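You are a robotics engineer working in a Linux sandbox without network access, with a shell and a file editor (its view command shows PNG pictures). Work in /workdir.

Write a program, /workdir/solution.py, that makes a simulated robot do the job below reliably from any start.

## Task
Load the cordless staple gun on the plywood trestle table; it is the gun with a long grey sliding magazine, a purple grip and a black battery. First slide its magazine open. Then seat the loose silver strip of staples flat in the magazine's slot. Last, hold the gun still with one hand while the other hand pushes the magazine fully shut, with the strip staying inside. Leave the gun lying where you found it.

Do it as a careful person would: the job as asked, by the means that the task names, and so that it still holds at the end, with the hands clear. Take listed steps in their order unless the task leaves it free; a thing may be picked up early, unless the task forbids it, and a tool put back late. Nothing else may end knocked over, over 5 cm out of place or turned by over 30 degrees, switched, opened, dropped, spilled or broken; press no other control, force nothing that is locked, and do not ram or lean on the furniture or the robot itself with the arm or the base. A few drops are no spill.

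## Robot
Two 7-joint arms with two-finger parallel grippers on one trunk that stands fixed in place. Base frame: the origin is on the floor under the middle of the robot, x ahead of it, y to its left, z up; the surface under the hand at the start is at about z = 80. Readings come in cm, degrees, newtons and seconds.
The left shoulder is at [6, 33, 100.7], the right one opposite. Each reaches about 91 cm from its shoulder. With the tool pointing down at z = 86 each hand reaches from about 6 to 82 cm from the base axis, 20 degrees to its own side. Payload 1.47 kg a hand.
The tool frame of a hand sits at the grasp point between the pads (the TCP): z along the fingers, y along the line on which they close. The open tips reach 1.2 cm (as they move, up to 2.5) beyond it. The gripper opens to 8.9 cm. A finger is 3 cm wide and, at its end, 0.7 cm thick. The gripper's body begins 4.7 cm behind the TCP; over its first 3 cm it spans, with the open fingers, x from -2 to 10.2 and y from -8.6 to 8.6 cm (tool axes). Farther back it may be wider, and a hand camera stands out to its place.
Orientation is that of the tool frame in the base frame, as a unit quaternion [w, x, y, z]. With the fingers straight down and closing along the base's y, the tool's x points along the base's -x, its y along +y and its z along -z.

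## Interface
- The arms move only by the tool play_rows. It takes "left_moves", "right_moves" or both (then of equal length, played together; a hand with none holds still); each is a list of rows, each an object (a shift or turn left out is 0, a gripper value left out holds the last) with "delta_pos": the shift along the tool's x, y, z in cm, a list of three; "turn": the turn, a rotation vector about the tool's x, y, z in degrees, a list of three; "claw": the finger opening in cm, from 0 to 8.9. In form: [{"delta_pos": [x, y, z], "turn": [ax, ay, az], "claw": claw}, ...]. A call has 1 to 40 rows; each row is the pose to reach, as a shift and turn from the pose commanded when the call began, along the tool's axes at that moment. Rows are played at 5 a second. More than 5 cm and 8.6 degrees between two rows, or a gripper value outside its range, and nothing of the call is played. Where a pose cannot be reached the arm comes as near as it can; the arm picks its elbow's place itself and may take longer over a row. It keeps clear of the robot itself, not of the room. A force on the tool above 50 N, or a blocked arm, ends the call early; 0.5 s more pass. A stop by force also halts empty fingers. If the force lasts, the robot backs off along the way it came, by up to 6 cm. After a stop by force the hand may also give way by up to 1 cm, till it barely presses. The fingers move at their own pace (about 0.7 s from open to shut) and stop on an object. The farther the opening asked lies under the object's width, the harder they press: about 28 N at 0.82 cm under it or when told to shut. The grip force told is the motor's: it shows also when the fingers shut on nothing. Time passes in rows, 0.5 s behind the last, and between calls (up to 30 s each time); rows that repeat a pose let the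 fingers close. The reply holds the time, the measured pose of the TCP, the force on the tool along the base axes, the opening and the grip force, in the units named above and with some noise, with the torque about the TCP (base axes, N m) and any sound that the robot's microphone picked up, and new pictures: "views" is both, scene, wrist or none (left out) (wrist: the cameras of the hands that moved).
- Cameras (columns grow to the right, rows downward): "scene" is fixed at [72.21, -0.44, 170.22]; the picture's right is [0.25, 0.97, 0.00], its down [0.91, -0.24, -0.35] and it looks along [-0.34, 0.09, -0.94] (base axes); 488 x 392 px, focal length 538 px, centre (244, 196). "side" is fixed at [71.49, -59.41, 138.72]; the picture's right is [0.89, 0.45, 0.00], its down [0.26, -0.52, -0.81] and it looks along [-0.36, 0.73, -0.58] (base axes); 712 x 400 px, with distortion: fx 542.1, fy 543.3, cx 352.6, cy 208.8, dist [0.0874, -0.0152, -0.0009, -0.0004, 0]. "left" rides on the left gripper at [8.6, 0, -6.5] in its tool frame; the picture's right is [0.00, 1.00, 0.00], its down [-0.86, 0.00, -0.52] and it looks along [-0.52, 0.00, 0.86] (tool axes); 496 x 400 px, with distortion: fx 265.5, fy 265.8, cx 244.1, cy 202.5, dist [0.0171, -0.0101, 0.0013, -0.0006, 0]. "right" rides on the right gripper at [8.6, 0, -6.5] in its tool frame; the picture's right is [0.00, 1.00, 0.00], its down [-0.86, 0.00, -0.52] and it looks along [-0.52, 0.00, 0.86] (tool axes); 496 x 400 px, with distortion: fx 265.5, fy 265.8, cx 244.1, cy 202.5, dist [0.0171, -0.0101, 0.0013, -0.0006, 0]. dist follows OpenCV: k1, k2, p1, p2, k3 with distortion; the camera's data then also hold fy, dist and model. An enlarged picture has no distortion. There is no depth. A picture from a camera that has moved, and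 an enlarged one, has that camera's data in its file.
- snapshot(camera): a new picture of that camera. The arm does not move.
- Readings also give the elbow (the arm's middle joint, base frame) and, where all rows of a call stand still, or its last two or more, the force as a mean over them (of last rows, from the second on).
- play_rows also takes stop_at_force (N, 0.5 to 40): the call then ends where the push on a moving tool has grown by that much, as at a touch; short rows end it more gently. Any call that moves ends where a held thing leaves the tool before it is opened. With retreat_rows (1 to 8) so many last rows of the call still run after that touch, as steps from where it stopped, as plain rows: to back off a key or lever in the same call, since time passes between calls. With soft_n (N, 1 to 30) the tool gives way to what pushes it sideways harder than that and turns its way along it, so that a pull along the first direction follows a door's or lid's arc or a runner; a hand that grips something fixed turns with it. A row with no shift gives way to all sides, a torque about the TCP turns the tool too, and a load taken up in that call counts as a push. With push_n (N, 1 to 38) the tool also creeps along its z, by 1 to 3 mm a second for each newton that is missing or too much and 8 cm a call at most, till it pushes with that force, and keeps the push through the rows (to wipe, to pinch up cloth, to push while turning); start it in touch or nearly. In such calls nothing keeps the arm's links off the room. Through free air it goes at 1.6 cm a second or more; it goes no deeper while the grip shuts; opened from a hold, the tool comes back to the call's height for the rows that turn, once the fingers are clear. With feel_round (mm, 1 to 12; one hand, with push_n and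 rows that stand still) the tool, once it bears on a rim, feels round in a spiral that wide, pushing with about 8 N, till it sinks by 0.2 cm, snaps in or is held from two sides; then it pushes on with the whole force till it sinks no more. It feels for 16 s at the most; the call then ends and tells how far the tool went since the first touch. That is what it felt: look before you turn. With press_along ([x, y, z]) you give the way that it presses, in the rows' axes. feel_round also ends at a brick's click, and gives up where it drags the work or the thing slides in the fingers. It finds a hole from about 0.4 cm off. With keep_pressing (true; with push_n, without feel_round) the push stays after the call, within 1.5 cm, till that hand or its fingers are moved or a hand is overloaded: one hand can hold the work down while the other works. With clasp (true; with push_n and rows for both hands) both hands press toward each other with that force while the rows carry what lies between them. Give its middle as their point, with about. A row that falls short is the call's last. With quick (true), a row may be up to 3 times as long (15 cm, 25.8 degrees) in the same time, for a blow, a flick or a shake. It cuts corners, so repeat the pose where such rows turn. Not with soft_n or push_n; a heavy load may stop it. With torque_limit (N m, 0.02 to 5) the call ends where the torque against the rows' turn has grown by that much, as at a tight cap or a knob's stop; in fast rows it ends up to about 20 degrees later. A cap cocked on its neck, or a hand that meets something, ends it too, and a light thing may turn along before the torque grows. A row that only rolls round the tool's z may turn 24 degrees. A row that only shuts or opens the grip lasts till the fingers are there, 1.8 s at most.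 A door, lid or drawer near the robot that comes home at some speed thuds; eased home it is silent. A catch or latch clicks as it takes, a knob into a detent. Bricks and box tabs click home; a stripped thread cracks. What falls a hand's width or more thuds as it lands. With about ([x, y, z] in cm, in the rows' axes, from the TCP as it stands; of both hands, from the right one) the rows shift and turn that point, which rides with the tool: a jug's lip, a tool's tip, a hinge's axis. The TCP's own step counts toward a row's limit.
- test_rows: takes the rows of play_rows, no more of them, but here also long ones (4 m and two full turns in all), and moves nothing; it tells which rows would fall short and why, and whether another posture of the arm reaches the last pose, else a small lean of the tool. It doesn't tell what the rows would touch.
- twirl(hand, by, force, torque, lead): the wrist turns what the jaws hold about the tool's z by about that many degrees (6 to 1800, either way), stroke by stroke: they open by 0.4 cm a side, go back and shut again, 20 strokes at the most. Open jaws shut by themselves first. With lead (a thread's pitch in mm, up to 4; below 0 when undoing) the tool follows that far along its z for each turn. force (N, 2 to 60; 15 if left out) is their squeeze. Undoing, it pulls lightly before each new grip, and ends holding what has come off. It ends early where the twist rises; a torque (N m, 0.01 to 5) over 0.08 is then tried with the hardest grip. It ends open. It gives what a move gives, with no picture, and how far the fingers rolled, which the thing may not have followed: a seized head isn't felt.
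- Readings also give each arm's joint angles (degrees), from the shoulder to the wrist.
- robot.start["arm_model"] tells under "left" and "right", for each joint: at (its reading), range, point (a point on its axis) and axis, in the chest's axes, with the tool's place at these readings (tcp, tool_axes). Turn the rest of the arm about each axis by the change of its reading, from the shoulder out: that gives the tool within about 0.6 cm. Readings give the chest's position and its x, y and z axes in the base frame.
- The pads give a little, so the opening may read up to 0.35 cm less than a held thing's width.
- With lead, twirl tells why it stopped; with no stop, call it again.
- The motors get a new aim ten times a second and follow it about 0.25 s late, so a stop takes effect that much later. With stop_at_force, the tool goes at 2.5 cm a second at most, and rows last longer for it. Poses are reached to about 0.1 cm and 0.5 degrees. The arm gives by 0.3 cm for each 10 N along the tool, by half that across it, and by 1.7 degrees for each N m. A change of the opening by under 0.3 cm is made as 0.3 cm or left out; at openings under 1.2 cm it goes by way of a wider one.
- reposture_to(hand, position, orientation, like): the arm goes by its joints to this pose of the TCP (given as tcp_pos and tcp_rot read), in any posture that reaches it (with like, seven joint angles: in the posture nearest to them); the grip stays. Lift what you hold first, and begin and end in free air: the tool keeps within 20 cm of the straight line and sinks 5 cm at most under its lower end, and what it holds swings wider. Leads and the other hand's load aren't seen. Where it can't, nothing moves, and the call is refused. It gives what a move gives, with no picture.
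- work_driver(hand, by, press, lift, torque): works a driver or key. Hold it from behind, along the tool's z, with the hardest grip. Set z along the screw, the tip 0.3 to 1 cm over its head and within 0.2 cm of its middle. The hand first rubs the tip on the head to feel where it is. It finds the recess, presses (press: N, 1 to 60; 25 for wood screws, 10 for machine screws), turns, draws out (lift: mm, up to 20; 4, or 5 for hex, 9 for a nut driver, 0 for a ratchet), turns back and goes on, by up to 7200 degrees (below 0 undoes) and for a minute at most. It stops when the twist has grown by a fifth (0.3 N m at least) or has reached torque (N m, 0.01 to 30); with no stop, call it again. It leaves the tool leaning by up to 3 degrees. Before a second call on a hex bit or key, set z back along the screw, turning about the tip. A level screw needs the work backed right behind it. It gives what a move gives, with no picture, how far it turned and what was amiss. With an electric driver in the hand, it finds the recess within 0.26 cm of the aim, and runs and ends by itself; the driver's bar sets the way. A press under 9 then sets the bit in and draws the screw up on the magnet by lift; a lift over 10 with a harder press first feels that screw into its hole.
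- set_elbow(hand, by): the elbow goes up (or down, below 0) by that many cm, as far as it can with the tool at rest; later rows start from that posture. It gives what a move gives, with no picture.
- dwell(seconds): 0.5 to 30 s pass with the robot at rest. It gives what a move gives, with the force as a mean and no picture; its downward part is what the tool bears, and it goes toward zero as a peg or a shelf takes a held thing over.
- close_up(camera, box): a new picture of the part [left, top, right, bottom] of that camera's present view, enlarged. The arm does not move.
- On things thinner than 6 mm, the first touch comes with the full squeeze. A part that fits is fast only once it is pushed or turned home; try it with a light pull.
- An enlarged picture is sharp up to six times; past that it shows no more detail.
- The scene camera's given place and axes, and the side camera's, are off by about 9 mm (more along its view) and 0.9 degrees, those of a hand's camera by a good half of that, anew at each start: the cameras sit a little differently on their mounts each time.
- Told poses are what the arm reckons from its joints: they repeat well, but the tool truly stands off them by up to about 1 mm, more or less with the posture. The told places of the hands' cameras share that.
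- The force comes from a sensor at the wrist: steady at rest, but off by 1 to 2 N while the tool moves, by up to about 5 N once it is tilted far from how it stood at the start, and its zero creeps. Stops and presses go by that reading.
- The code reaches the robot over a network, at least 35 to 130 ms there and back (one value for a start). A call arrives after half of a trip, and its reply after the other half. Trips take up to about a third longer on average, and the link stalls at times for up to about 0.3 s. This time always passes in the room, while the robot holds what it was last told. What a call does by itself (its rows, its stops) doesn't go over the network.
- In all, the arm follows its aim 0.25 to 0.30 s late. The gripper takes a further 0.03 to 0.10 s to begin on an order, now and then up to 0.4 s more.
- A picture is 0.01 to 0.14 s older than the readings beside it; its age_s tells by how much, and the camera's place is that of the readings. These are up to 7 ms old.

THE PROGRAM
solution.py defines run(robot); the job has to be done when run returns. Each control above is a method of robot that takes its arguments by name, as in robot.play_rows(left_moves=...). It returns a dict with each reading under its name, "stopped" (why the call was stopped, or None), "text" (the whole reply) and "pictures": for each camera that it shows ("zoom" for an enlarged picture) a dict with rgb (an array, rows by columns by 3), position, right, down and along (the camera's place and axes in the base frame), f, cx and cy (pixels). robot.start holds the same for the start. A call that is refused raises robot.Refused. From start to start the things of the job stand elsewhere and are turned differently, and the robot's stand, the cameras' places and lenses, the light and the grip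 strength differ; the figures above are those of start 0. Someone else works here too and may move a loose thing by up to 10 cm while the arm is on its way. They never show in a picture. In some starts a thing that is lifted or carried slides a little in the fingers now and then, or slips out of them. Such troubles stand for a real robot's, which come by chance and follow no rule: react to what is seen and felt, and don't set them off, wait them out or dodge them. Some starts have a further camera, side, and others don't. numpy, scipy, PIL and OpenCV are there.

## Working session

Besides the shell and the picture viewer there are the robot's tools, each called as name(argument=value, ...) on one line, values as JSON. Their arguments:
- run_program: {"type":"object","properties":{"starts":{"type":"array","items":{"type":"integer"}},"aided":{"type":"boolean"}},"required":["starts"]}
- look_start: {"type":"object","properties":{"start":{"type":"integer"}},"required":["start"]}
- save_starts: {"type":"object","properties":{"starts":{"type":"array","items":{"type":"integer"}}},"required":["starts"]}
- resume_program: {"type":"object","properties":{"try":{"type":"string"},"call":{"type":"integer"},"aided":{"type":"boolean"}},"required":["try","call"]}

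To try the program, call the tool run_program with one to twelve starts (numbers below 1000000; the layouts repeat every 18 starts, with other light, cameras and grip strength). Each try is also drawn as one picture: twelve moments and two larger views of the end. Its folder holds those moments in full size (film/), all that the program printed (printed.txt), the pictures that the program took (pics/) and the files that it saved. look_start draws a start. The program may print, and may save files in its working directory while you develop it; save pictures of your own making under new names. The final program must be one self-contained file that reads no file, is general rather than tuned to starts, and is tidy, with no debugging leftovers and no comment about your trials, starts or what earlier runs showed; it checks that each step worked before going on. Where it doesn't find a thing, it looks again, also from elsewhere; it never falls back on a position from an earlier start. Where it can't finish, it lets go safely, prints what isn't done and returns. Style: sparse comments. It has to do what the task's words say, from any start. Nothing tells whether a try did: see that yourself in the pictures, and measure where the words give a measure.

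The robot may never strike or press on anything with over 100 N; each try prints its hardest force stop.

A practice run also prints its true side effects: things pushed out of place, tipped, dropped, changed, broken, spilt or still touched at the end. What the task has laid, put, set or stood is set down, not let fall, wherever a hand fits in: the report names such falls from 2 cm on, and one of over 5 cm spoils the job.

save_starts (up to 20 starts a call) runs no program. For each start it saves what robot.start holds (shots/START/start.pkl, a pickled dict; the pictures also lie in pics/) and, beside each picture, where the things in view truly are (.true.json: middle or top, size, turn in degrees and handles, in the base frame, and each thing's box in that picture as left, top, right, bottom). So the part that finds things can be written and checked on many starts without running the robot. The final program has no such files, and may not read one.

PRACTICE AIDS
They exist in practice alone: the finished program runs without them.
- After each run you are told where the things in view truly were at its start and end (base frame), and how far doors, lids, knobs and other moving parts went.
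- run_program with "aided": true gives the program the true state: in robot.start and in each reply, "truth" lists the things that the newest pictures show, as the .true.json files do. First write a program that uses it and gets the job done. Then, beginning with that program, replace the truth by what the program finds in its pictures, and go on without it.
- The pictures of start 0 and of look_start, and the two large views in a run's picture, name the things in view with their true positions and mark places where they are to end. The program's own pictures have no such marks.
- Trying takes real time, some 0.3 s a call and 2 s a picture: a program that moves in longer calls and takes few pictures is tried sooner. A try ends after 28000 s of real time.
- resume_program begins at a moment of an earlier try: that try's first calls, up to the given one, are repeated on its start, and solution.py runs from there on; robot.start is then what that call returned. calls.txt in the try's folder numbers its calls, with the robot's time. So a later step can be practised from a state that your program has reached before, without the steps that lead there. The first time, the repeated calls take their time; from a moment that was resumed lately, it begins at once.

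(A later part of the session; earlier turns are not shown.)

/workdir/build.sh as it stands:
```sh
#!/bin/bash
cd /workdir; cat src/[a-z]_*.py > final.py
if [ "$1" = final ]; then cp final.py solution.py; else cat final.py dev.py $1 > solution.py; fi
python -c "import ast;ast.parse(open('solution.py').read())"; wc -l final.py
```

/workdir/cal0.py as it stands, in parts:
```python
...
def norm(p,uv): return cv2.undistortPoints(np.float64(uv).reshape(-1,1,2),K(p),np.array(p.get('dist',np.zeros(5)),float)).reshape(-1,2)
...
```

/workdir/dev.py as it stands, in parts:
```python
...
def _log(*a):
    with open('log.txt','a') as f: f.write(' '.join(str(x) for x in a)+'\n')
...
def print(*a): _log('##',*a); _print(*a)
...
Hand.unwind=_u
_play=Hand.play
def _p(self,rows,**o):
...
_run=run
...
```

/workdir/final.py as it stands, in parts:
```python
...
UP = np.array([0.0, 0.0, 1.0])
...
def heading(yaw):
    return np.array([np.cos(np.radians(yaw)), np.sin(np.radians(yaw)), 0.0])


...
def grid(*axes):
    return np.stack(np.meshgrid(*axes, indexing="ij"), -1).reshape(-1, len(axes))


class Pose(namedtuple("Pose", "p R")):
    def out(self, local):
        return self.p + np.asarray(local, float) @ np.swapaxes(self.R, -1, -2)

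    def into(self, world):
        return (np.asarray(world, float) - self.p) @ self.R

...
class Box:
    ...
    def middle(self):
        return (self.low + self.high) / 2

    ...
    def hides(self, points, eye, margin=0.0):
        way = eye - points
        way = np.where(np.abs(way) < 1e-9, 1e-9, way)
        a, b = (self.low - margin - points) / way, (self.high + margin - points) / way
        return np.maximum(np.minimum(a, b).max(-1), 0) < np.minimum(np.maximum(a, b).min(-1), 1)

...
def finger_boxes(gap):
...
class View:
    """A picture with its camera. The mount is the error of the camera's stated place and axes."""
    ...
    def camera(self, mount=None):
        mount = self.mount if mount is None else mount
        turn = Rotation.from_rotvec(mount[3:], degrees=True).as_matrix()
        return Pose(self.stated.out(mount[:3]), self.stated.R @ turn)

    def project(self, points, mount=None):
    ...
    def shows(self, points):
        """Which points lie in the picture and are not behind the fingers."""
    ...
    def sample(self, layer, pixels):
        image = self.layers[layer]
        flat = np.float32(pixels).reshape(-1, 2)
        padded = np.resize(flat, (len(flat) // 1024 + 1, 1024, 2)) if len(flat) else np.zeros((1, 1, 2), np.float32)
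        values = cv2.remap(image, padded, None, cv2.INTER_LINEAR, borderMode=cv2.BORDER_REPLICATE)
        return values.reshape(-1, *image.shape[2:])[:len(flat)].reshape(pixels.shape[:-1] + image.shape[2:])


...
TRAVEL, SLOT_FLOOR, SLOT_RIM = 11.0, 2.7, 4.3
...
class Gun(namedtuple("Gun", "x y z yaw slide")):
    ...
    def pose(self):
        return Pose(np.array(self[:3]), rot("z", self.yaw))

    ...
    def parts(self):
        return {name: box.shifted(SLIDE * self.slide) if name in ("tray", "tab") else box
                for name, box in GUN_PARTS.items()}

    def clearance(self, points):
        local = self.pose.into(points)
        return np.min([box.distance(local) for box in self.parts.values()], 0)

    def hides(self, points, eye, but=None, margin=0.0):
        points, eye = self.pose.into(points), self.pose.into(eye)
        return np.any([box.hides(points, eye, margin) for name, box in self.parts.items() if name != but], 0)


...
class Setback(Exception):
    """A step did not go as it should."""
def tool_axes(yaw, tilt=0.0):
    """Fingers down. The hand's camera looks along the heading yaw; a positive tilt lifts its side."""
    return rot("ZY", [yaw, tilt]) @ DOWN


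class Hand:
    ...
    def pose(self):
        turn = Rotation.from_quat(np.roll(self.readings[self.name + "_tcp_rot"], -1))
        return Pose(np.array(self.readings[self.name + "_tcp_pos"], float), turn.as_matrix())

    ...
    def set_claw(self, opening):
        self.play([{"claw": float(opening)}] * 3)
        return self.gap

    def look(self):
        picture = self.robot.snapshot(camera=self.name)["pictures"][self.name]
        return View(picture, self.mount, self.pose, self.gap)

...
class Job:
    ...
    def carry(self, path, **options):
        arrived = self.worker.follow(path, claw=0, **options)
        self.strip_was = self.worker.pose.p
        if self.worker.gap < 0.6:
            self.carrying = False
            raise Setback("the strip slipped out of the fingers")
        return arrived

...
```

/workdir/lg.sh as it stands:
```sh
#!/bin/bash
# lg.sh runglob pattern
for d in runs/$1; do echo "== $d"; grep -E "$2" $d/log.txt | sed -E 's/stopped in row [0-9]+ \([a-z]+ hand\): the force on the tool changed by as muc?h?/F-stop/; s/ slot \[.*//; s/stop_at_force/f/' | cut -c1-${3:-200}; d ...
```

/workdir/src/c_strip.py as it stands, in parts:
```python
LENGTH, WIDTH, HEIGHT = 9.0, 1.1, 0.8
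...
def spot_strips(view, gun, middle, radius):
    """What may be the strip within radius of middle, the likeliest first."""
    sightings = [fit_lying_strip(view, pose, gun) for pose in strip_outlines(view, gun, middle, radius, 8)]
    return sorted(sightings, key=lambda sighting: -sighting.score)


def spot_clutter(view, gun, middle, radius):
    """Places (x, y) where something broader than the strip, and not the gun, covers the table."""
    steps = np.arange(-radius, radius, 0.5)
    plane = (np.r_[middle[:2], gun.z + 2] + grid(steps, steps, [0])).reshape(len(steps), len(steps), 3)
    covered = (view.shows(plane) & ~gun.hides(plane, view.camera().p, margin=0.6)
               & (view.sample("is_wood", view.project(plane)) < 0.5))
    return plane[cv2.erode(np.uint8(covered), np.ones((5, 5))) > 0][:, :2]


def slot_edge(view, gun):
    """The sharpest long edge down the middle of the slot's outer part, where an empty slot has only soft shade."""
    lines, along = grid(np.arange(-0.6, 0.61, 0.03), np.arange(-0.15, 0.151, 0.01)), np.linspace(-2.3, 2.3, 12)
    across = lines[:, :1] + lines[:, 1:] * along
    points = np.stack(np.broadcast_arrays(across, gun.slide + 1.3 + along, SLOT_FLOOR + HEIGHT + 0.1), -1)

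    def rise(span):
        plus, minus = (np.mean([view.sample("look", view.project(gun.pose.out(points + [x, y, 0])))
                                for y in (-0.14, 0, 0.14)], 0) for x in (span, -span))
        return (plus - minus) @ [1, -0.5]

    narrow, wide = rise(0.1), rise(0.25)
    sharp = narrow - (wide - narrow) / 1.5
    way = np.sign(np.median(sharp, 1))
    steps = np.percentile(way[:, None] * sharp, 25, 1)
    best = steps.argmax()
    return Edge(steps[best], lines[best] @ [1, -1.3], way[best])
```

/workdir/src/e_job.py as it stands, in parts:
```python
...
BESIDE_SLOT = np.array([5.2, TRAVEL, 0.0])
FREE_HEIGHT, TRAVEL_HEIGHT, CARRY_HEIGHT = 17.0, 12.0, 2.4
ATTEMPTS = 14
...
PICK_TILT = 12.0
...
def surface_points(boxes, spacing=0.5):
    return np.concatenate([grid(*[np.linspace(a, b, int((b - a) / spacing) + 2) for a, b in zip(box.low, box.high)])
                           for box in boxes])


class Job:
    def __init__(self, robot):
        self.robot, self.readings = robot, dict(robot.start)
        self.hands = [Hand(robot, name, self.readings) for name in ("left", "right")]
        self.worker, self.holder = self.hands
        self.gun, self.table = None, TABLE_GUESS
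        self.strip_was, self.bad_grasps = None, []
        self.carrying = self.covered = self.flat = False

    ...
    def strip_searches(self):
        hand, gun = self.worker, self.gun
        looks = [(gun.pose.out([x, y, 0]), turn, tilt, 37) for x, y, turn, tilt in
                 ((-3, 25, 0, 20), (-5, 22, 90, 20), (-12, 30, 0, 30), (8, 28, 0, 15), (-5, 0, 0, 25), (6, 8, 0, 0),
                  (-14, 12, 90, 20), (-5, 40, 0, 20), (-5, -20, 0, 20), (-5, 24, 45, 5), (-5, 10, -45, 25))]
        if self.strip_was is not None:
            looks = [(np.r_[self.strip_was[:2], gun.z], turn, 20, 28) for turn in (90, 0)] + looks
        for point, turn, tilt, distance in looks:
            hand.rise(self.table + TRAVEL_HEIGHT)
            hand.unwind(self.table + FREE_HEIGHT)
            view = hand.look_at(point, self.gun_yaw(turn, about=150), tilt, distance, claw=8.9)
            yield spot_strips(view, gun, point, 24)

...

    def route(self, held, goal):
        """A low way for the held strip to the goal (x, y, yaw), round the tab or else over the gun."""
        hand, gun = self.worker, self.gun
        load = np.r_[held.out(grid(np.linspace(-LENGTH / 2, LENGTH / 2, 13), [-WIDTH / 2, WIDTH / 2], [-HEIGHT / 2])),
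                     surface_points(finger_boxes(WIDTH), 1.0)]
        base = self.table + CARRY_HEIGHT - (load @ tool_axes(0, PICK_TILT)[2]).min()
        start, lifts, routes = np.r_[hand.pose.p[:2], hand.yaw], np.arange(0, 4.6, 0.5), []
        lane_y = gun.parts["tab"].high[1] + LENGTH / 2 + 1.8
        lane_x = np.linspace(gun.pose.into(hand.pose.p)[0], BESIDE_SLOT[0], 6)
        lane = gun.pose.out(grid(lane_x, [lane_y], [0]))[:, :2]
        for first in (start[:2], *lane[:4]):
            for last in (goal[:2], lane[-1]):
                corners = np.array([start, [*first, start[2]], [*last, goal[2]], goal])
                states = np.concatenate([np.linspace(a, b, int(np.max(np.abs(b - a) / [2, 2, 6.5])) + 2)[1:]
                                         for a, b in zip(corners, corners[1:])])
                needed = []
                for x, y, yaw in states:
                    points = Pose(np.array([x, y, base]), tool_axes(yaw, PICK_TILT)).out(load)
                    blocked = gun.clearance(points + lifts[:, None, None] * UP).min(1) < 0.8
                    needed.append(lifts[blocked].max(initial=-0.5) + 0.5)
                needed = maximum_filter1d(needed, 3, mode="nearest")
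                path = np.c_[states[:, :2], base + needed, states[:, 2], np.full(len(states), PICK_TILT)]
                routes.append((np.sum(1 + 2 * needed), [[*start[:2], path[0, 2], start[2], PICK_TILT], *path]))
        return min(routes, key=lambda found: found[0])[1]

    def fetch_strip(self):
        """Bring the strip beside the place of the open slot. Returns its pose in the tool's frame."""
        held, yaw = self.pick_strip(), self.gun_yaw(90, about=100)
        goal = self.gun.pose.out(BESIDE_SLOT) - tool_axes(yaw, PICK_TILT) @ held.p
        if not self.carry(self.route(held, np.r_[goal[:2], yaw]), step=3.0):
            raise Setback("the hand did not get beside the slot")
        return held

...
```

View /workdir/v1.png

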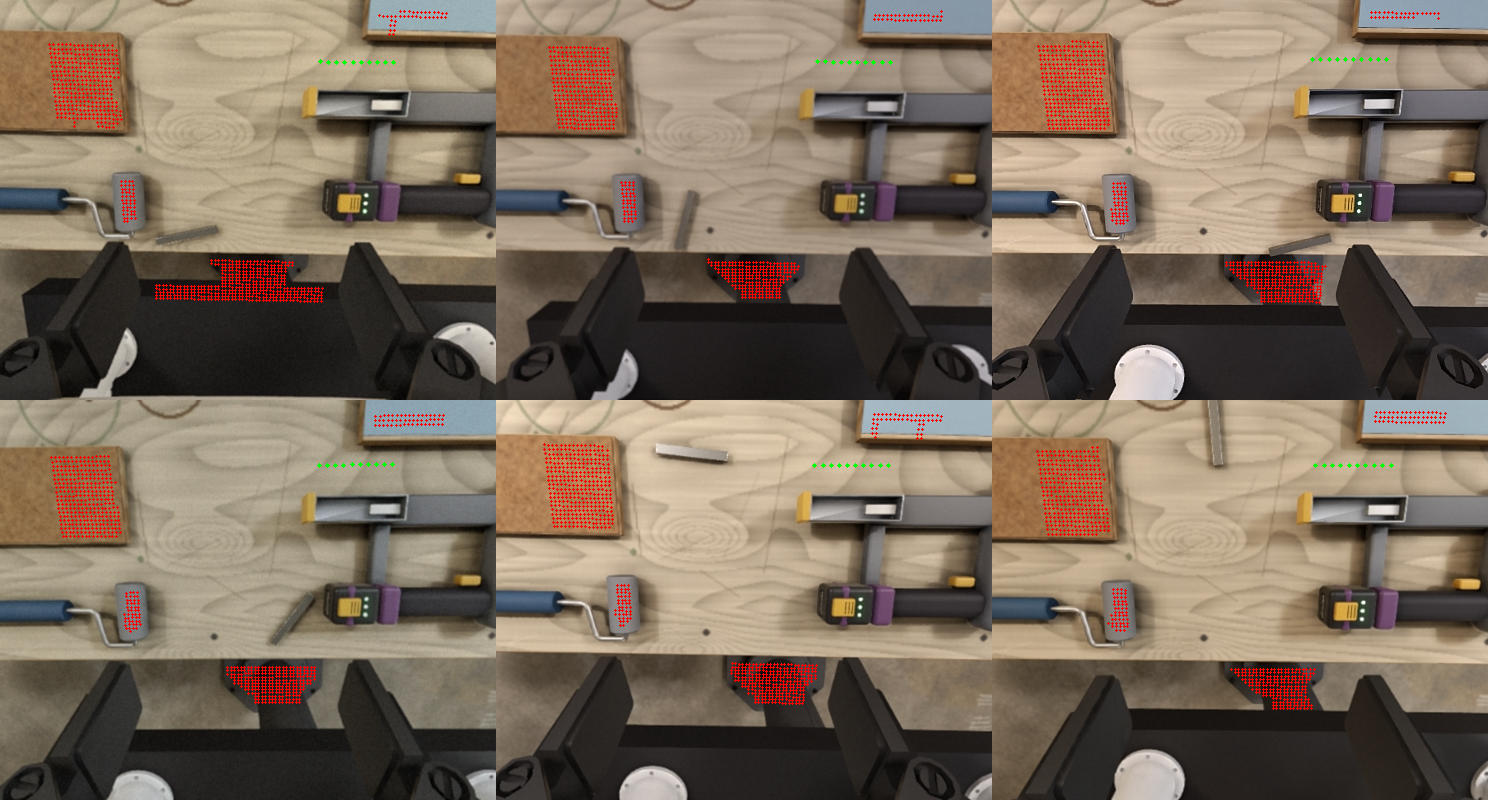

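```bash
cd /workdir && python - <<'E'
s=open('src/e_job.py').read()
old=s[s.index('    def route(self'):s.index('    def fetch_strip')]
new='''    def route(self, held, goal):
        """A low way for the held strip to the goal (x, y, yaw): round the tab, or over whatever is in the way."""
        hand, gun = self.worker, self.gun
        strip = held.out(grid(np.linspace(-LENGTH / 2, LENGTH / 2, 13), [-WIDTH / 2, WIDTH / 2], [-HEIGHT / 2]))
        load, lifts = np.r_[strip, surface_points(finger_boxes(WIDTH), 1.0)], np.arange(0, 4.6, 0.5)
        base = self.table + CARRY_HEIGHT - (load @ tool_axes(0, PICK_TILT)[2]).min()

        def lift_at(x, y, yaw):
            tool = Pose(np.array([x, y, base]), tool_axes(yaw, PICK_TILT))
            blocked = gun.clearance(tool.out(load) + lifts[:, None, None] * UP).min(1) < 0.8
            cluttered = np.any(np.linalg.norm(tool.out(strip)[:, None, :2] - self.clutter, axis=-1) < 2)
            return max(lifts[blocked].max(initial=-0.5) + 0.5, cluttered * (CLUTTER_HEIGHT - CARRY_HEIGHT))

        start, routes = np.r_[hand.pose.p[:2], hand.yaw], []
        lane_y = gun.parts["tab"].high[1] + LENGTH / 2 + 1.8
        lane_x = np.linspace(gun.pose.into(hand.pose.p)[0], BESIDE_SLOT[0], 6)
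        lane = gun.pose.out(grid(lane_x, [lane_y], [0]))[:, :2]
        for first in (start[:2], *lane[:4]):
            for last in (goal[:2], lane[-1]):
                corners = np.array([start, [*first, start[2]], [*last, goal[2]], goal])
                states = np.concatenate([np.linspace(a, b, int(np.max(np.abs(b - a) / [2, 2, 6.5])) + 2)[1:]
                                         for a, b in zip(corners, corners[1:])])
                needed = maximum_filter1d([lift_at(*state) for state in states], 3, mode="nearest")
                path = np.c_[states[:, :2], base + needed, states[:, 2], np.full(len(states), PICK_TILT)]
                routes.append((np.sum(1 + 2 * needed), [[*start[:2], path[0, 2], start[2], PICK_TILT], *path]))
        return min(routes, key=lambda found: found[0])[1]

'''
s=s.replace(old,new)
s=s.replace('FREE_HEIGHT, TRAVEL_HEIGHT, CARRY_HEIGHT = 17.0, 12.0, 2.4','FREE_HEIGHT, TRAVEL_HEIGHT, CLUTTER_HEIGHT, CARRY_HEIGHT = 17.0, 12.0, 4.7, 2.4')
s=s.replace('self.strip_was, self.bad_grasps = None, []','self.strip_was, self.bad_grasps, self.clutter = None, [], np.empty((0, 2))')
s=s.replace('''            yield spot_strips(view, gun, point, 24)''','''            self.clutter = spot_clutter(view, gun, point, 24)
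            yield spot_strips(view, gun, point, 24)''')
open('src/e_job.py','w').write(s)
s=open('dev.py').read()
s=s.replace("_play=Hand.play","""_rt=Job.route
def _r(self,held,goal):
    t=_tm.process_time(); p=_rt(self,held,goal); z=np.array(p)[:,2]; _log('route',len(p),'lift',np.round(z-z.min(),1).tolist() if np.ptp(z)>.1 else 0,'cpu',round(_tm.process_time()-t,2)); return p
Job.route=_r
_play=Hand.play""",1)
open('dev.py','w').write(s)
E
./build.sh
```

```text
1017 final.py
```

run_program(starts=[42,43,60,61,78,79,39,57], aided=true)

```text
start 42: the program ran to its end; ended at 144 s after 84 calls; force stops 0; side effects: none; picture: runs/029_start42/film.png
truly, at the start (base frame, cm): staple gun magazine middle [47.9, -15.7, 83.3], slid to 0.0 (shut 0.0, open 11.0); staple strip middle [29.8, 15.6, 80.4], turned -77.0 degrees; staple gun magazine top [47.9, -17.5, 82.5], turned 90.0 degrees; staple gun middle [42.2, -19.6, 82.6], turned -180.0 degrees; staple gun trigger middle [39.0, -22.0, 82.2], slid to -0.0 (shut 0.0, open 0.7); seam roller wheel middle [35.0, 23.0, 81.9], turned to 0.0 degrees (shut 0.0, open 360.0); stapler safety nose middle [51.3, -28.2, 82.6], slid to -0.0 (shut 0.0, open 0.8); staple gun battery release catch middle [36.1, -5.6, 85.2], turned to -0.0 degrees (shut 0.0, open 10.0); staple gun battery middle [36.1, -6.6, 82.6], turned -180.0 degrees; blistered cork panel middle [50.0, 35.0, 80.7], turned 90.0 degrees; blue underlay piece middle [62.0, -19.0, 81.9], turned 90.0 degrees; plywood subfloor panel middle [62.0, -19.0, 80.9], turned 90.0 degrees; seam roller middle [32.9, 36.3, 81.5], turned 90.0 degrees; bare baseboard piece middle [67.9, 30.0, 80.6], turned 90.0 degrees
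truly, at the end (base frame, cm): staple gun magazine middle [47.9, -15.9, 83.3], slid to 0.0 (shut 0.0, open 11.0); staple strip middle [47.9, -17.8, 83.1], turned -90.0 degrees; staple gun magazine top [47.9, -17.6, 82.5], turned 90.0 degrees; staple gun middle [42.1, -19.8, 82.6], turned -180.0 degrees; staple gun trigger middle [39.0, -22.1, 82.2], slid to -0.0 (shut 0.0, open 0.7); staple gun battery release catch middle [36.1, -5.7, 85.2], turned to -0.0 degrees (shut 0.0, open 10.0); staple gun battery middle [36.1, -6.7, 82.6], turned -180.0 degrees; stapler safety nose middle [51.3, -28.4, 82.6], slid to -0.0 (shut 0.0, open 0.8); blue underlay piece middle [62.0, -19.0, 81.9], turned 90.0 degrees; plywood subfloor panel middle [62.0, -19.0, 80.9], turned 90.0 degrees; damp pine board middle [78.0, -17.0, 80.9], turned 90.0 degrees
truly, parts that move: staple gun magazine slides from 0 (shut) to 110 (open) mm: 0 at the start, 0 to 110 on the way, 0 at the end; staple gun trigger slides from 0 (shut) to 7 (open) mm: -0 at the start, -0 to -0 on the way, -0 at the end; seam roller wheel turns from 0 (shut) to 360 (open) degrees: 0 at the start, 0 to 0 on the way, 0 at the end; stapler safety nose slides from 0 (shut) to 8 (open) mm: -0 at the start, -0 to -0 on the way, -0 at the end; staple gun battery release catch turns from 0 (shut) to 10 (open) degrees: -0 at the start, -0 to -0 on the way, -0 at the end
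The gun is loaded and shut.

start 43: the program ran to its end; ended at 212 s after 130 calls; force stops 0; side effects: none; picture: runs/029_start43/film.png
truly, at the start (base frame, cm): staple gun magazine middle [52.9, -15.7, 83.3], slid to 0.0 (shut 0.0, open 11.0); staple strip middle [37.1, 15.7, 80.4], turned 165.0 degrees; staple gun magazine top [52.9, -17.5, 82.5], turned 90.0 degrees; staple gun middle [47.2, -19.6, 82.6], turned -180.0 degrees; staple gun trigger middle [44.0, -22.0, 82.2], slid to -0.0 (shut 0.0, open 0.7); seam roller wheel middle [40.0, 23.0, 81.9], turned to 0.0 degrees (shut 0.0, open 360.0); staple gun battery release catch middle [41.1, -5.6, 85.2], turned to -0.0 degrees (shut 0.0, open 10.0); staple gun battery middle [41.1, -6.6, 82.6], turned -180.0 degrees; stapler safety nose middle [56.3, -28.2, 82.6], slid to -0.0 (shut 0.0, open 0.8); blistered cork panel middle [55.0, 35.0, 80.7], turned 90.0 degrees; blue underlay piece middle [67.0, -19.0, 81.9], turned 90.0 degrees; seam roller middle [37.9, 36.3, 81.5], turned 90.0 degrees; plywood subfloor panel middle [67.0, -19.0, 80.9], turned 90.0 degrees; bare baseboard piece middle [72.9, 30.0, 80.6], turned 90.0 degrees
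truly, at the end (base frame, cm): staple gun magazine middle [52.7, -15.4, 83.3], slid to 0.0 (shut 0.0, open 11.0); staple strip middle [52.7, -17.2, 83.1], turned 91.0 degrees; staple gun magazine top [52.7, -17.1, 82.5], turned 91.0 degrees; staple gun middle [47.0, -19.4, 82.6], turned -179.0 degrees; staple gun trigger middle [43.9, -21.8, 82.2], slid to -0.0 (shut 0.0, open 0.7); staple gun battery release catch middle [40.7, -5.4, 85.2], turned to -0.0 degrees (shut 0.0, open 10.0); staple gun battery middle [40.7, -6.4, 82.6], turned -179.0 degrees; stapler safety nose middle [56.2, -27.8, 82.6], slid to -0.0 (shut 0.0, open 0.8); blue underlay piece middle [67.0, -19.0, 81.9], turned 90.0 degrees; plywood subfloor panel middle [67.0, -19.0, 80.9], turned 90.0 degrees; damp pine board middle [83.0, -17.0, 80.9], turned 90.0 degrees
truly, parts that move: staple gun magazine slides from 0 (shut) to 110 (open) mm: 0 at the start, 0 to 110 on the way, 0 at the end; staple gun trigger slides from 0 (shut) to 7 (open) mm: -0 at the start, -0 to -0 on the way, -0 at the end; seam roller wheel turns from 0 (shut) to 360 (open) degrees: 0 at the start, 0 to 0 on the way, 0 at the end; staple gun battery release catch turns from 0 (shut) to 10 (open) degrees: -0 at the start, -0 to -0 on the way, -0 at the end; stapler safety nose slides from 0 (shut) to 8 (open) mm: -0 at the start, -0 to -0 on the way, -0 at the end
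Setback: the strip is no longer where it was
Setback: the strip slipped out of the fingers
Setback: the strip slipped out of the fingers
The gun is loaded and shut.

start 60: the program ran to its end; ended at 143 s after 82 calls; force stops 0; side effects: none; picture: runs/029_start60/film.png
truly, at the start (base frame, cm): staple gun magazine middle [47.9, -15.7, 83.3], slid to 0.0 (shut 0.0, open 11.0); staple strip middle [29.8, 15.6, 80.4], turned -77.0 degrees; staple gun magazine top [47.9, -17.5, 82.5], turned 90.0 degrees; staple gun middle [42.2, -19.6, 82.6], turned -180.0 degrees; staple gun battery release catch middle [36.1, -5.6, 85.2], turned to -0.0 degrees (shut 0.0, open 10.0); seam roller wheel middle [35.0, 23.0, 81.9], turned to 0.0 degrees (shut 0.0, open 360.0); staple gun battery middle [36.1, -6.6, 82.6], turned -180.0 degrees; staple gun trigger middle [39.0, -22.0, 82.2], slid to -0.0 (shut 0.0, open 0.7); stapler safety nose middle [51.3, -28.2, 82.6], slid to -0.0 (shut 0.0, open 0.8); blistered cork panel middle [50.0, 35.0, 80.7], turned 90.0 degrees; seam roller middle [32.9, 36.3, 81.5], turned 90.0 degrees; blue underlay piece middle [62.0, -19.0, 81.9], turned 90.0 degrees; plywood subfloor panel middle [62.0, -19.0, 80.9], turned 90.0 degrees
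truly, at the end (base frame, cm): staple gun magazine middle [47.9, -15.7, 83.3], slid to 0.0 (shut 0.0, open 11.0); staple strip middle [47.9, -17.5, 83.1], turned -90.0 degrees; staple gun magazine top [47.9, -17.4, 82.5], turned 90.0 degrees; staple gun middle [42.2, -19.6, 82.6], turned -180.0 degrees; staple gun trigger middle [39.1, -22.0, 82.2], slid to -0.0 (shut 0.0, open 0.7); staple gun battery release catch middle [36.0, -5.6, 85.2], turned to -0.0 degrees (shut 0.0, open 10.0); staple gun battery middle [36.0, -6.6, 82.6], turned -180.0 degrees; stapler safety nose middle [51.3, -28.1, 82.6], slid to -0.0 (shut 0.0, open 0.8); blue underlay piece middle [62.0, -19.0, 81.9], turned 90.0 degrees; plywood subfloor panel middle [62.0, -19.0, 80.9], turned 90.0 degrees; damp pine board middle [78.0, -17.0, 80.9], turned 90.0 degrees
truly, parts that move: staple gun magazine slides from 0 (shut) to 110 (open) mm: 0 at the start, 0 to 110 on the way, 0 at the end; staple gun battery release catch turns from 0 (shut) to 10 (open) degrees: -0 at the start, -0 to -0 on the way, -0 at the end; seam roller wheel turns from 0 (shut) to 360 (open) degrees: 0 at the start, 0 to 0 on the way, 0 at the end; staple gun trigger slides from 0 (shut) to 7 (open) mm: -0 at the start, -0 to -0 on the way, -0 at the end; stapler safety nose slides from 0 (shut) to 8 (open) mm: -0 at the start, -0 to -0 on the way, -0 at the end
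The gun is loaded and shut.

start 61: the program ran to its end; ended at 135 s after 79 calls; force stops 0; side effects: none; picture: runs/029_start61/film.png
truly, at the start (base frame, cm): staple gun magazine middle [52.9, -15.7, 83.3], slid to 0.0 (shut 0.0, open 11.0); staple strip middle [37.1, 15.7, 80.4], turned 165.0 degrees; staple gun magazine top [52.9, -17.5, 82.5], turned 90.0 degrees; staple gun middle [47.1, -19.7, 82.6], turned 180.0 degrees; seam roller wheel middle [40.0, 23.0, 81.9], turned to 0.0 degrees (shut 0.0, open 360.0); staple gun battery release catch middle [41.1, -5.6, 85.2], turned to -0.0 degrees (shut 0.0, open 10.0); staple gun battery middle [41.1, -6.6, 82.6], turned 180.0 degrees; staple gun trigger middle [44.0, -22.0, 82.2], slid to -0.0 (shut 0.0, open 0.7); blistered cork panel middle [55.0, 35.0, 80.7], turned 90.0 degrees; seam roller middle [37.9, 36.3, 81.5], turned 90.0 degrees; stapler safety nose middle [56.2, -28.3, 82.6], slid to -0.0 (shut 0.0, open 0.8); bare baseboard piece middle [72.9, 30.0, 80.6], turned 90.0 degrees; blue underlay piece middle [67.0, -19.0, 81.9], turned 90.0 degrees; plywood subfloor panel middle [67.0, -19.0, 80.9], turned 90.0 degrees
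truly, at the end (base frame, cm): staple gun magazine middle [52.6, -15.7, 83.3], slid to 0.0 (shut 0.0, open 11.0); staple strip middle [52.7, -17.9, 83.1], turned 91.0 degrees; staple gun magazine top [52.6, -17.5, 82.5], turned 91.0 degrees; staple gun middle [46.9, -19.7, 82.6], turned -179.0 degrees; staple gun trigger middle [43.8, -22.1, 82.2], slid to -0.0 (shut 0.0, open 0.7); staple gun battery release catch middle [40.6, -5.8, 85.2], turned to -0.0 degrees (shut 0.0, open 10.0); staple gun battery middle [40.6, -6.8, 82.6], turned -179.0 degrees; stapler safety nose middle [56.2, -28.1, 82.6], slid to -0.0 (shut 0.0, open 0.8); blue underlay piece middle [67.0, -19.0, 81.9], turned 90.0 degrees; plywood subfloor panel middle [67.0, -19.0, 80.9], turned 90.0 degrees; damp pine board middle [83.0, -17.0, 80.9], turned 90.0 degrees
truly, parts that move: staple gun magazine slides from 0 (shut) to 110 (open) mm: 0 at the start, 0 to 110 on the way, 0 at the end; seam roller wheel turns from 0 (shut) to 360 (open) degrees: 0 at the start, 0 to 0 on the way, 0 at the end; staple gun battery release catch turns from 0 (shut) to 10 (open) degrees: -0 at the start, -0 to -0 on the way, -0 at the end; staple gun trigger slides from 0 (shut) to 7 (open) mm: -0 at the start, -0 to -0 on the way, -0 at the end; stapler safety nose slides from 0 (shut) to 8 (open) mm: -0 at the start, -0 to -0 on the way, -0 at the end
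The gun is loaded and shut.

start 78: the program ran to its end; ended at 165 s after 95 calls; force stops 0; side effects: none; picture: runs/029_start78/film.png
truly, at the start (base frame, cm): staple gun magazine middle [47.9, -15.7, 83.3], slid to 0.0 (shut 0.0, open 11.0); staple strip middle [29.8, 15.6, 80.4], turned -77.0 degrees; staple gun magazine top [47.9, -17.5, 82.5], turned 90.0 degrees; staple gun middle [42.2, -19.6, 82.6], turned -180.0 degrees; staple gun trigger middle [39.0, -22.0, 82.2], slid to -0.0 (shut 0.0, open 0.7); staple gun battery release catch middle [36.1, -5.6, 85.2], turned to -0.0 degrees (shut 0.0, open 10.0); stapler safety nose middle [51.3, -28.2, 82.6], slid to -0.0 (shut 0.0, open 0.8); staple gun battery middle [36.1, -6.6, 82.6], turned -180.0 degrees; blue underlay piece middle [62.0, -19.0, 81.9], turned 90.0 degrees; plywood subfloor panel middle [62.0, -19.0, 80.9], turned 90.0 degrees; seam roller wheel middle [35.0, 23.0, 81.9], turned to 0.0 degrees (shut 0.0, open 360.0); blistered cork panel middle [50.0, 35.0, 80.7], turned 90.0 degrees; seam roller middle [32.9, 36.3, 81.5], turned 90.0 degrees
truly, at the end (base frame, cm): staple gun magazine middle [47.8, -15.7, 83.3], slid to 0.0 (shut 0.0, open 11.0); staple strip middle [47.8, -17.4, 83.1], turned -90.0 degrees; staple gun magazine top [47.8, -17.4, 82.5], turned 91.0 degrees; staple gun middle [42.1, -19.7, 82.6], turned -179.0 degrees; staple gun trigger middle [38.9, -22.0, 82.2], slid to -0.0 (shut 0.0, open 0.7); staple gun battery release catch middle [35.8, -5.7, 85.2], turned to -0.0 degrees (shut 0.0, open 10.0); staple gun battery middle [35.8, -6.7, 82.6], turned -179.0 degrees; stapler safety nose middle [51.3, -28.1, 82.6], slid to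 -0.0 (shut 0.0, open 0.8); blue underlay piece middle [62.0, -19.0, 81.9], turned 90.0 degrees; plywood subfloor panel middle [62.0, -19.0, 80.9], turned 90.0 degrees; damp pine board middle [78.0, -17.0, 80.9], turned 90.0 degrees
truly, parts that move: staple gun magazine slides from 0 (shut) to 110 (open) mm: 0 at the start, 0 to 110 on the way, 0 at the end; staple gun trigger slides from 0 (shut) to 7 (open) mm: -0 at the start, -0 to -0 on the way, -0 at the end; staple gun battery release catch turns from 0 (shut) to 10 (open) degrees: -0 at the start, -0 to -0 on the way, -0 at the end; stapler safety nose slides from 0 (shut) to 8 (open) mm: -0 at the start, -0 to -0 on the way, -0 at the end; seam roller wheel turns from 0 (shut) to 360 (open) degrees: 0 at the start, 0 to 0 on the way, 0 at the end
Setback: the strip is no longer where it was
The gun is loaded and shut.

start 79: the program ran to its end; ended at 157 s after 92 calls; force stops 0; side effects: none; picture: runs/029_start79/film.png
truly, at the start (base frame, cm): staple gun magazine middle [52.9, -15.7, 83.3], slid to 0.0 (shut 0.0, open 11.0); staple strip middle [37.1, 15.7, 80.4], turned 165.0 degrees; staple gun magazine top [52.9, -17.5, 82.5], turned 90.0 degrees; staple gun middle [47.2, -19.6, 82.6], turned -180.0 degrees; staple gun trigger middle [44.0, -22.0, 82.2], slid to -0.0 (shut 0.0, open 0.7); staple gun battery release catch middle [41.1, -5.6, 85.2], turned to -0.0 degrees (shut 0.0, open 10.0); staple gun battery middle [41.1, -6.6, 82.6], turned -180.0 degrees; stapler safety nose middle [56.3, -28.2, 82.6], slid to -0.0 (shut 0.0, open 0.8); seam roller wheel middle [40.0, 23.0, 81.9], turned to 0.0 degrees (shut 0.0, open 360.0); blue underlay piece middle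 [67.0, -19.0, 81.9], turned 90.0 degrees; plywood subfloor panel middle [67.0, -19.0, 80.9], turned 90.0 degrees; seam roller middle [37.9, 36.3, 81.5], turned 90.0 degrees; blistered cork panel middle [55.0, 35.0, 80.7], turned 90.0 degrees
truly, at the end (base frame, cm): staple gun magazine middle [52.7, -15.6, 83.3], slid to 0.0 (shut 0.0, open 11.0); staple strip middle [52.8, -17.3, 83.1], turned 91.0 degrees; staple gun magazine top [52.7, -17.4, 82.5], turned 91.0 degrees; staple gun middle [47.0, -19.6, 82.6], turned -179.0 degrees; staple gun trigger middle [43.9, -22.1, 82.2], slid to -0.0 (shut 0.0, open 0.7); staple gun battery release catch middle [40.7, -5.7, 85.2], turned to -0.0 degrees (shut 0.0, open 10.0); staple gun battery middle [40.7, -6.7, 82.6], turned -179.0 degrees; stapler safety nose middle [56.3, -28.1, 82.6], slid to -0.0 (shut 0.0, open 0.8); blue underlay piece middle [67.0, -19.0, 81.9], turned 90.0 degrees; plywood subfloor panel middle [67.0, -19.0, 80.9], turned 90.0 degrees; damp pine board middle [83.0, -17.0, 80.9], turned 90.0 degrees
truly, parts that move: staple gun magazine slides from 0 (shut) to 110 (open) mm: 0 at the start, 0 to 110 on the way, 0 at the end; staple gun trigger slides from 0 (shut) to 7 (open) mm: -0 at the start, -0 to -0 on the way, -0 at the end; staple gun battery release catch turns from 0 (shut) to 10 (open) degrees: -0 at the start, -0 to -0 on the way, -0 at the end; stapler safety nose slides from 0 (shut) to 8 (open) mm: -0 at the start, -0 to -0 on the way, -0 at the end; seam roller wheel turns from 0 (shut) to 360 (open) degrees: 0 at the start, 0 to 0 on the way, 0 at the end
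Setback: the strip is no longer where it was
The gun is loaded and shut.

start 39: the program ran to its end; ended at 193 s after 114 calls; force stops 0; side effects: none; picture: runs/029_start39/film.png
truly, at the start (base frame, cm): staple gun magazine middle [52.9, -5.7, 83.3], slid to 0.0 (shut 0.0, open 11.0); staple strip middle [33.7, 8.1, 80.4], turned 105.0 degrees; staple gun magazine top [52.9, -7.5, 82.5], turned 90.0 degrees; staple gun middle [47.1, -9.7, 82.6], turned 180.0 degrees; staple gun trigger middle [44.0, -12.0, 82.2], slid to -0.0 (shut 0.0, open 0.7); staple gun battery release catch middle [41.1, 4.4, 85.2], turned to -0.0 degrees (shut 0.0, open 10.0); staple gun battery middle [41.1, 3.4, 82.6], turned 180.0 degrees; stapler safety nose middle [56.2, -18.3, 82.6], slid to -0.0 (shut 0.0, open 0.8); seam roller wheel middle [40.0, 33.0, 81.9], turned to 0.0 degrees (shut 0.0, open 360.0); blue underlay piece middle [67.0, -9.0, 81.9], turned 90.0 degrees; plywood subfloor panel middle [67.0, -9.0, 80.9], turned 90.0 degrees
truly, at the end (base frame, cm): staple gun magazine middle [52.9, -5.8, 83.3], slid to 0.0 (shut 0.0, open 11.0); staple strip middle [53.0, -7.8, 83.1], turned 91.0 degrees; staple gun magazine top [52.9, -7.6, 82.5], turned 90.0 degrees; staple gun middle [47.2, -9.8, 82.6], turned -180.0 degrees; staple gun trigger middle [44.0, -12.1, 82.2], slid to -0.0 (shut 0.0, open 0.7); staple gun battery release catch middle [41.0, 4.3, 85.2], turned to -0.0 degrees (shut 0.0, open 10.0); staple gun battery middle [41.0, 3.3, 82.6], turned -180.0 degrees; stapler safety nose middle [56.3, -18.3, 82.6], slid to -0.0 (shut 0.0, open 0.8); blue underlay piece middle [67.0, -9.0, 81.9], turned 90.0 degrees; plywood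 subfloor panel middle [67.0, -9.0, 80.9], turned 90.0 degrees; damp pine board middle [83.0, -7.0, 80.9], turned 90.0 degrees
truly, parts that move: staple gun magazine slides from 0 (shut) to 110 (open) mm: 0 at the start, 0 to 110 on the way, 0 at the end; staple gun trigger slides from 0 (shut) to 7 (open) mm: -0 at the start, -0 to -0 on the way, -0 at the end; staple gun battery release catch turns from 0 (shut) to 10 (open) degrees: -0 at the start, -0 to -0 on the way, -0 at the end; stapler safety nose slides from 0 (shut) to 8 (open) mm: -0 at the start, -0 to -0 on the way, -0 at the end; seam roller wheel turns from 0 (shut) to 360 (open) degrees: 0 at the start, 0 to 0 on the way, 0 at the end
Setback: the strip slipped out of the fingers
Setback: the strip is no longer where it was
The gun is loaded and shut.

start 57: the program ran to its end; ended at 140 s after 81 calls; force stops 0; side effects: none; picture: runs/029_start57/film.png
truly, at the start (base frame, cm): staple gun magazine middle [52.9, -5.7, 83.3], slid to 0.0 (shut 0.0, open 11.0); staple strip middle [33.7, 8.1, 80.4], turned 105.0 degrees; staple gun magazine top [52.9, -7.5, 82.5], turned 90.0 degrees; staple gun middle [47.2, -9.6, 82.6], turned -180.0 degrees; staple gun trigger middle [44.0, -12.0, 82.2], slid to -0.0 (shut 0.0, open 0.7); stapler safety nose middle [56.3, -18.2, 82.6], slid to -0.0 (shut 0.0, open 0.8); seam roller wheel middle [40.0, 33.0, 81.9], turned to 0.0 degrees (shut 0.0, open 360.0); staple gun battery release catch middle [41.1, 4.4, 85.2], turned to -0.0 degrees (shut 0.0, open 10.0); staple gun battery middle [41.1, 3.4, 82.6], turned -180.0 degrees; blue underlay piece middle [67.0, -9.0, 81.9], turned 90.0 degrees; blistered cork panel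 middle [55.0, 45.0, 80.7], turned 90.0 degrees; plywood subfloor panel middle [67.0, -9.0, 80.9], turned 90.0 degrees; seam roller middle [37.9, 46.3, 81.5], turned 90.0 degrees; bare baseboard piece middle [72.9, 40.0, 80.6], turned 90.0 degrees
truly, at the end (base frame, cm): staple gun magazine middle [52.7, -5.9, 83.3], slid to 0.0 (shut 0.0, open 11.0); staple strip middle [52.8, -7.5, 83.1], turned 90.0 degrees; staple gun magazine top [52.8, -7.6, 82.5], turned 91.0 degrees; staple gun middle [47.0, -9.8, 82.6], turned -179.0 degrees; staple gun trigger middle [43.9, -12.2, 82.2], slid to -0.0 (shut 0.0, open 0.7); staple gun battery release catch middle [40.9, 4.2, 85.2], turned to -0.0 degrees (shut 0.0, open 10.0); staple gun battery middle [40.9, 3.2, 82.6], turned -179.0 degrees; stapler safety nose middle [56.2, -18.4, 82.6], slid to -0.0 (shut 0.0, open 0.8); blue underlay piece middle [67.0, -9.0, 81.9], turned 90.0 degrees; plywood subfloor panel middle [67.0, -9.0, 80.9], turned 90.0 degrees; damp pine board middle [83.0, -7.0, 80.9], turned 90.0 degrees
truly, parts that move: staple gun magazine slides from 0 (shut) to 110 (open) mm: 0 at the start, 0 to 110 on the way, 0 at the end; staple gun trigger slides from 0 (shut) to 7 (open) mm: -0 at the start, -0 to -0 on the way, -0 at the end; stapler safety nose slides from 0 (shut) to 8 (open) mm: -0 at the start, -0 to -0 on the way, -0 at the end; seam roller wheel turns from 0 (shut) to 360 (open) degrees: 0 at the start, 0 to 0 on the way, 0 at the end; staple gun battery release catch turns from 0 (shut) to 10 (open) degrees: -0 at the start, -0 to -0 on the way, -0 at the end
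The gun is loaded and shut.
```

```bash
cd /workdir && ls runs | tail -9 && ./lg.sh '029*' '##|route|left the tool|pick_strip|thud' 200 | sed -E "s/F \[.*the comman \[\]/SLIP/; s/pick_strip P.* T strip/pick/"
```

```text
028_start35
029_start39
029_start42
029_start43
029_start57
029_start60
029_start61
029_start78
029_start79
== runs/029_start39
t71.9 pick ([33.7, 8.1, 80.4], 104.0, 0)
route 22 lift [2.3, 2.3, 2.3, 0.0, 0.0, 0.0, 0.0, 0.0, 0.0, 0.0, 0.0, 0.0, 0.0, 0.0, 0.0, 0.0, 0.0, 0.0, 0.0, 0.0, 0.0, 0.0] cpu 1.01
t77.2 left {} [57.94, 13.14, 85.27] F [-0.6, 0.4, 0.0] gap 0.0 stopped in row 20 (left hand): the held thing left the tool; the comma [] T strip ([57.3, 15.8, 80.4], 91.0, 0)
## Setback: the strip slipped out of the fingers
## Setback: the strip is no longer where it was
t126.7 pick ([62.7, 23.2, 80.4], 91.0, 0)
route 13 lift 0 cpu 0.58
## The gun is loaded and shut.
== runs/029_start42
t76.8 pick ([29.7, 15.5, 80.4], -78.0, 0)
route 21 lift 0 cpu 1.0
## The gun is loaded and shut.
== runs/029_start43
## Setback: the strip is no longer where it was
t89.3 pick ([42.9, 8.5, 80.4], 165.0, 0)
route 21 lift 0 cpu 1.01
t92.4 left {} [49.37, 7.91, 85.16] SLIP T strip ([46.9, 7.3, 80.4], 148.0, 0)
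## Setback: the strip slipped out of the fingers
t118.4 pick ([46.9, 7.3, 80.4], 148.0, 0)
route 18 lift 0 cpu 0.73
t121.8 left {} [57.0, 7.11, 85.13] F [0.0, -0.4, -0.2] gap 0.0 stopped in row 11 (left hand): the held thing left the tool; the comma [] T strip ([54.7, 6.8, 80.4], 106.0, 0)
## Setback: the strip slipped out of the fingers
t146.8 pick ([54.7, 6.8, 80.4], 105.0, 0)
route 10 lift 0 cpu 0.42
## The gun is loaded and shut.
== runs/029_start57
t72.0 pick ([33.8, 8.1, 80.4], 104.0, 0)
route 22 lift [2.3, 2.3, 2.3, 0.0, 0.0, 0.0, 0.0, 0.0, 0.0, 0.0, 0.0, 0.0, 0.0, 0.0, 0.0, 0.0, 0.0, 0.0, 0.0, 0.0, 0.0, 0.0] cpu 0.96
## The gun is loaded and shut.
== runs/029_start60
t71.0 pick ([29.7, 15.6, 80.4], -77.0, 0)
route 20 lift 0 cpu 1.0
## The gun is loaded and shut.
== runs/029_start61
t67.6 pick ([37.1, 15.6, 80.4], 165.0, 0)
route 25 lift 0 cpu 1.02
## The gun is loaded and shut.
== runs/029_start78
## Setback: the strip is no longer where it was
t97.2 pick ([33.4, 10.3, 80.4], -77.0, 0)
route 18 lift 0 cpu 1.0
## The gun is loaded and shut.
== runs/029_start79
## Setback: the strip is no longer where it was
t89.1 pick ([39.4, 10.2, 80.4], 165.0, 0)
route 21 lift 0 cpu 1.07
## The gun is loaded and shut.
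```

```bash
cd /workdir && python - <<'E'
s=open('src/c_strip.py').read()
old=s[s.index('def spot_clutter'):s.index('def slot_edge')]
new='''def spot_clutter(view, gun, middle, radius):
    """Places (x, y) covered by something broader than the strip that is neither the gun nor the robot's black stand."""
    steps = np.arange(-radius, radius, 0.5)
    plane = (np.r_[middle[:2], gun.z + 2] + grid(steps, steps, [0])).reshape(len(steps), len(steps), 3)
    pixels = view.project(plane)
    covered = (view.shows(plane) & ~gun.hides(plane, view.camera().p, margin=0.6)
               & (view.sample("is_wood", pixels) < 0.5) & (view.sample("look", pixels)[..., 0] > np.log(0.5)))
    return plane[cv2.erode(np.uint8(covered), np.ones((5, 5))) > 0][:, :2]


'''
open('src/c_strip.py','w').write(s.replace(old,new))
E
./build.sh; cat > t_cl2.py <<'E'
import pickle,glob,sys
from final import *
def mk(d): return View(d,d['mount'],Pose(*d['tool']),d['gap'])
for f in sorted(glob.glob('runs/02[4589]*/data.pkl')):
    out=[]
    for d in [d for d in pickle.load(open(f,'rb')) if d['name'].startswith('strip_searches')][:3]:
        v=mk(d); g=Gun(*d['gun']); c=spot_clutter(v,g,g.pose.out([-3,25,0]),24); l=g.pose.into(np.c_[c,np.full(len(c),82)])
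        vis=v.shows(g.pose.out([[-12.9,40.5,2]]))[0]
        out.append((int(np.sum((abs(l[:,0]+12.9)<3.5)&(abs(l[:,1]-40.5)<2.5))) if vis else None,int(np.sum(l[:,0]<-20.5))))
    print(f[9:17],out,end=' | ')
E
python t_cl2.py
```

```text
1018 final.py
start18/ [(51, 0), (54, 0)] | start19/ [(44, 0)] | start20/ [(47, 1)] | start21/ [(51, 0)] | start22/ [(52, 0)] | start23/ [(47, 0)] | start24/ [(46, 0), (43, 0)] | start25/ [(47, 0)] | start26/ [(49, 0), (39, 0)] | start27/ [(47, 0)] | start28/ [(57, 0)] | start29/ [(47, 0)] | start26/ [(50, 0)] | start30/ [(44, 0), (30, 0), (9, 0)] | start31/ [(46, 6), (None, 0), (19, 0)] | start32/ [(50, 0)] | start33/ [(49, 4)] | start34/ [(47, 0), (29, 0)] | start35/ [(44, 1)] | start39/ [(59, 0), (None, 0), (None, 0)] | start42/ [(49, 0)] | start43/ [(47, 0), (44, 0), (34, 0)] | start57/ [(48, 1)] | start60/ [(44, 0)] | start61/ [(44, 0)] | start78/ [(47, 0), (39, 0)] | start79/ [(44, 0), (43, 0)] | 
```

```bash
cd /workdir && cat > x6.py <<'E'

_seat=Job.seat_strip
def _drop(self,held):
    if not _R['drops']: return _seat(self,held)
    x=_R['drops'].pop(); hand,gun=self.worker,self.gun
    toe=held.out([-LENGTH/2,0,-HEIGHT/2]); yaw=hand.yaw
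    floor=np.r_[gun.pose.out([x,gun.slide,0])[:2],self.table+SLOT_FLOOR]-heading(yaw)*(LENGTH/2-0.35)
    over=np.r_[floor+UP*2.3-tool_axes(yaw,PICK_TILT)@toe,yaw,PICK_TILT]
    self.carry([[*hand.pose.p[:2],*over[2:]],over],step=1.5)
    hand.set_claw(1.7); hand.set_claw(0); self.carrying=False
    hand.look(); s=_T['staple strip']
    _log('## DROP at',round(x,2),'->',np.round(gun.pose.into(s['centre']),1),s['yaw'],s['tilt'])
    raise Setback('test drop')
Job.seat_strip=_drop
def _experiment(robot):
    g=np.random.default_rng(int(np.sum(robot.start['pictures']['scene']['rgb'],dtype=np.int64)))
    _R['drops']=[g.uniform(0,1.0),g.uniform(.8,1.5),g.uniform(1.2,2.4)]
    _run(robot)
E
./build.sh x6.py
```

```text
1018 final.py
```

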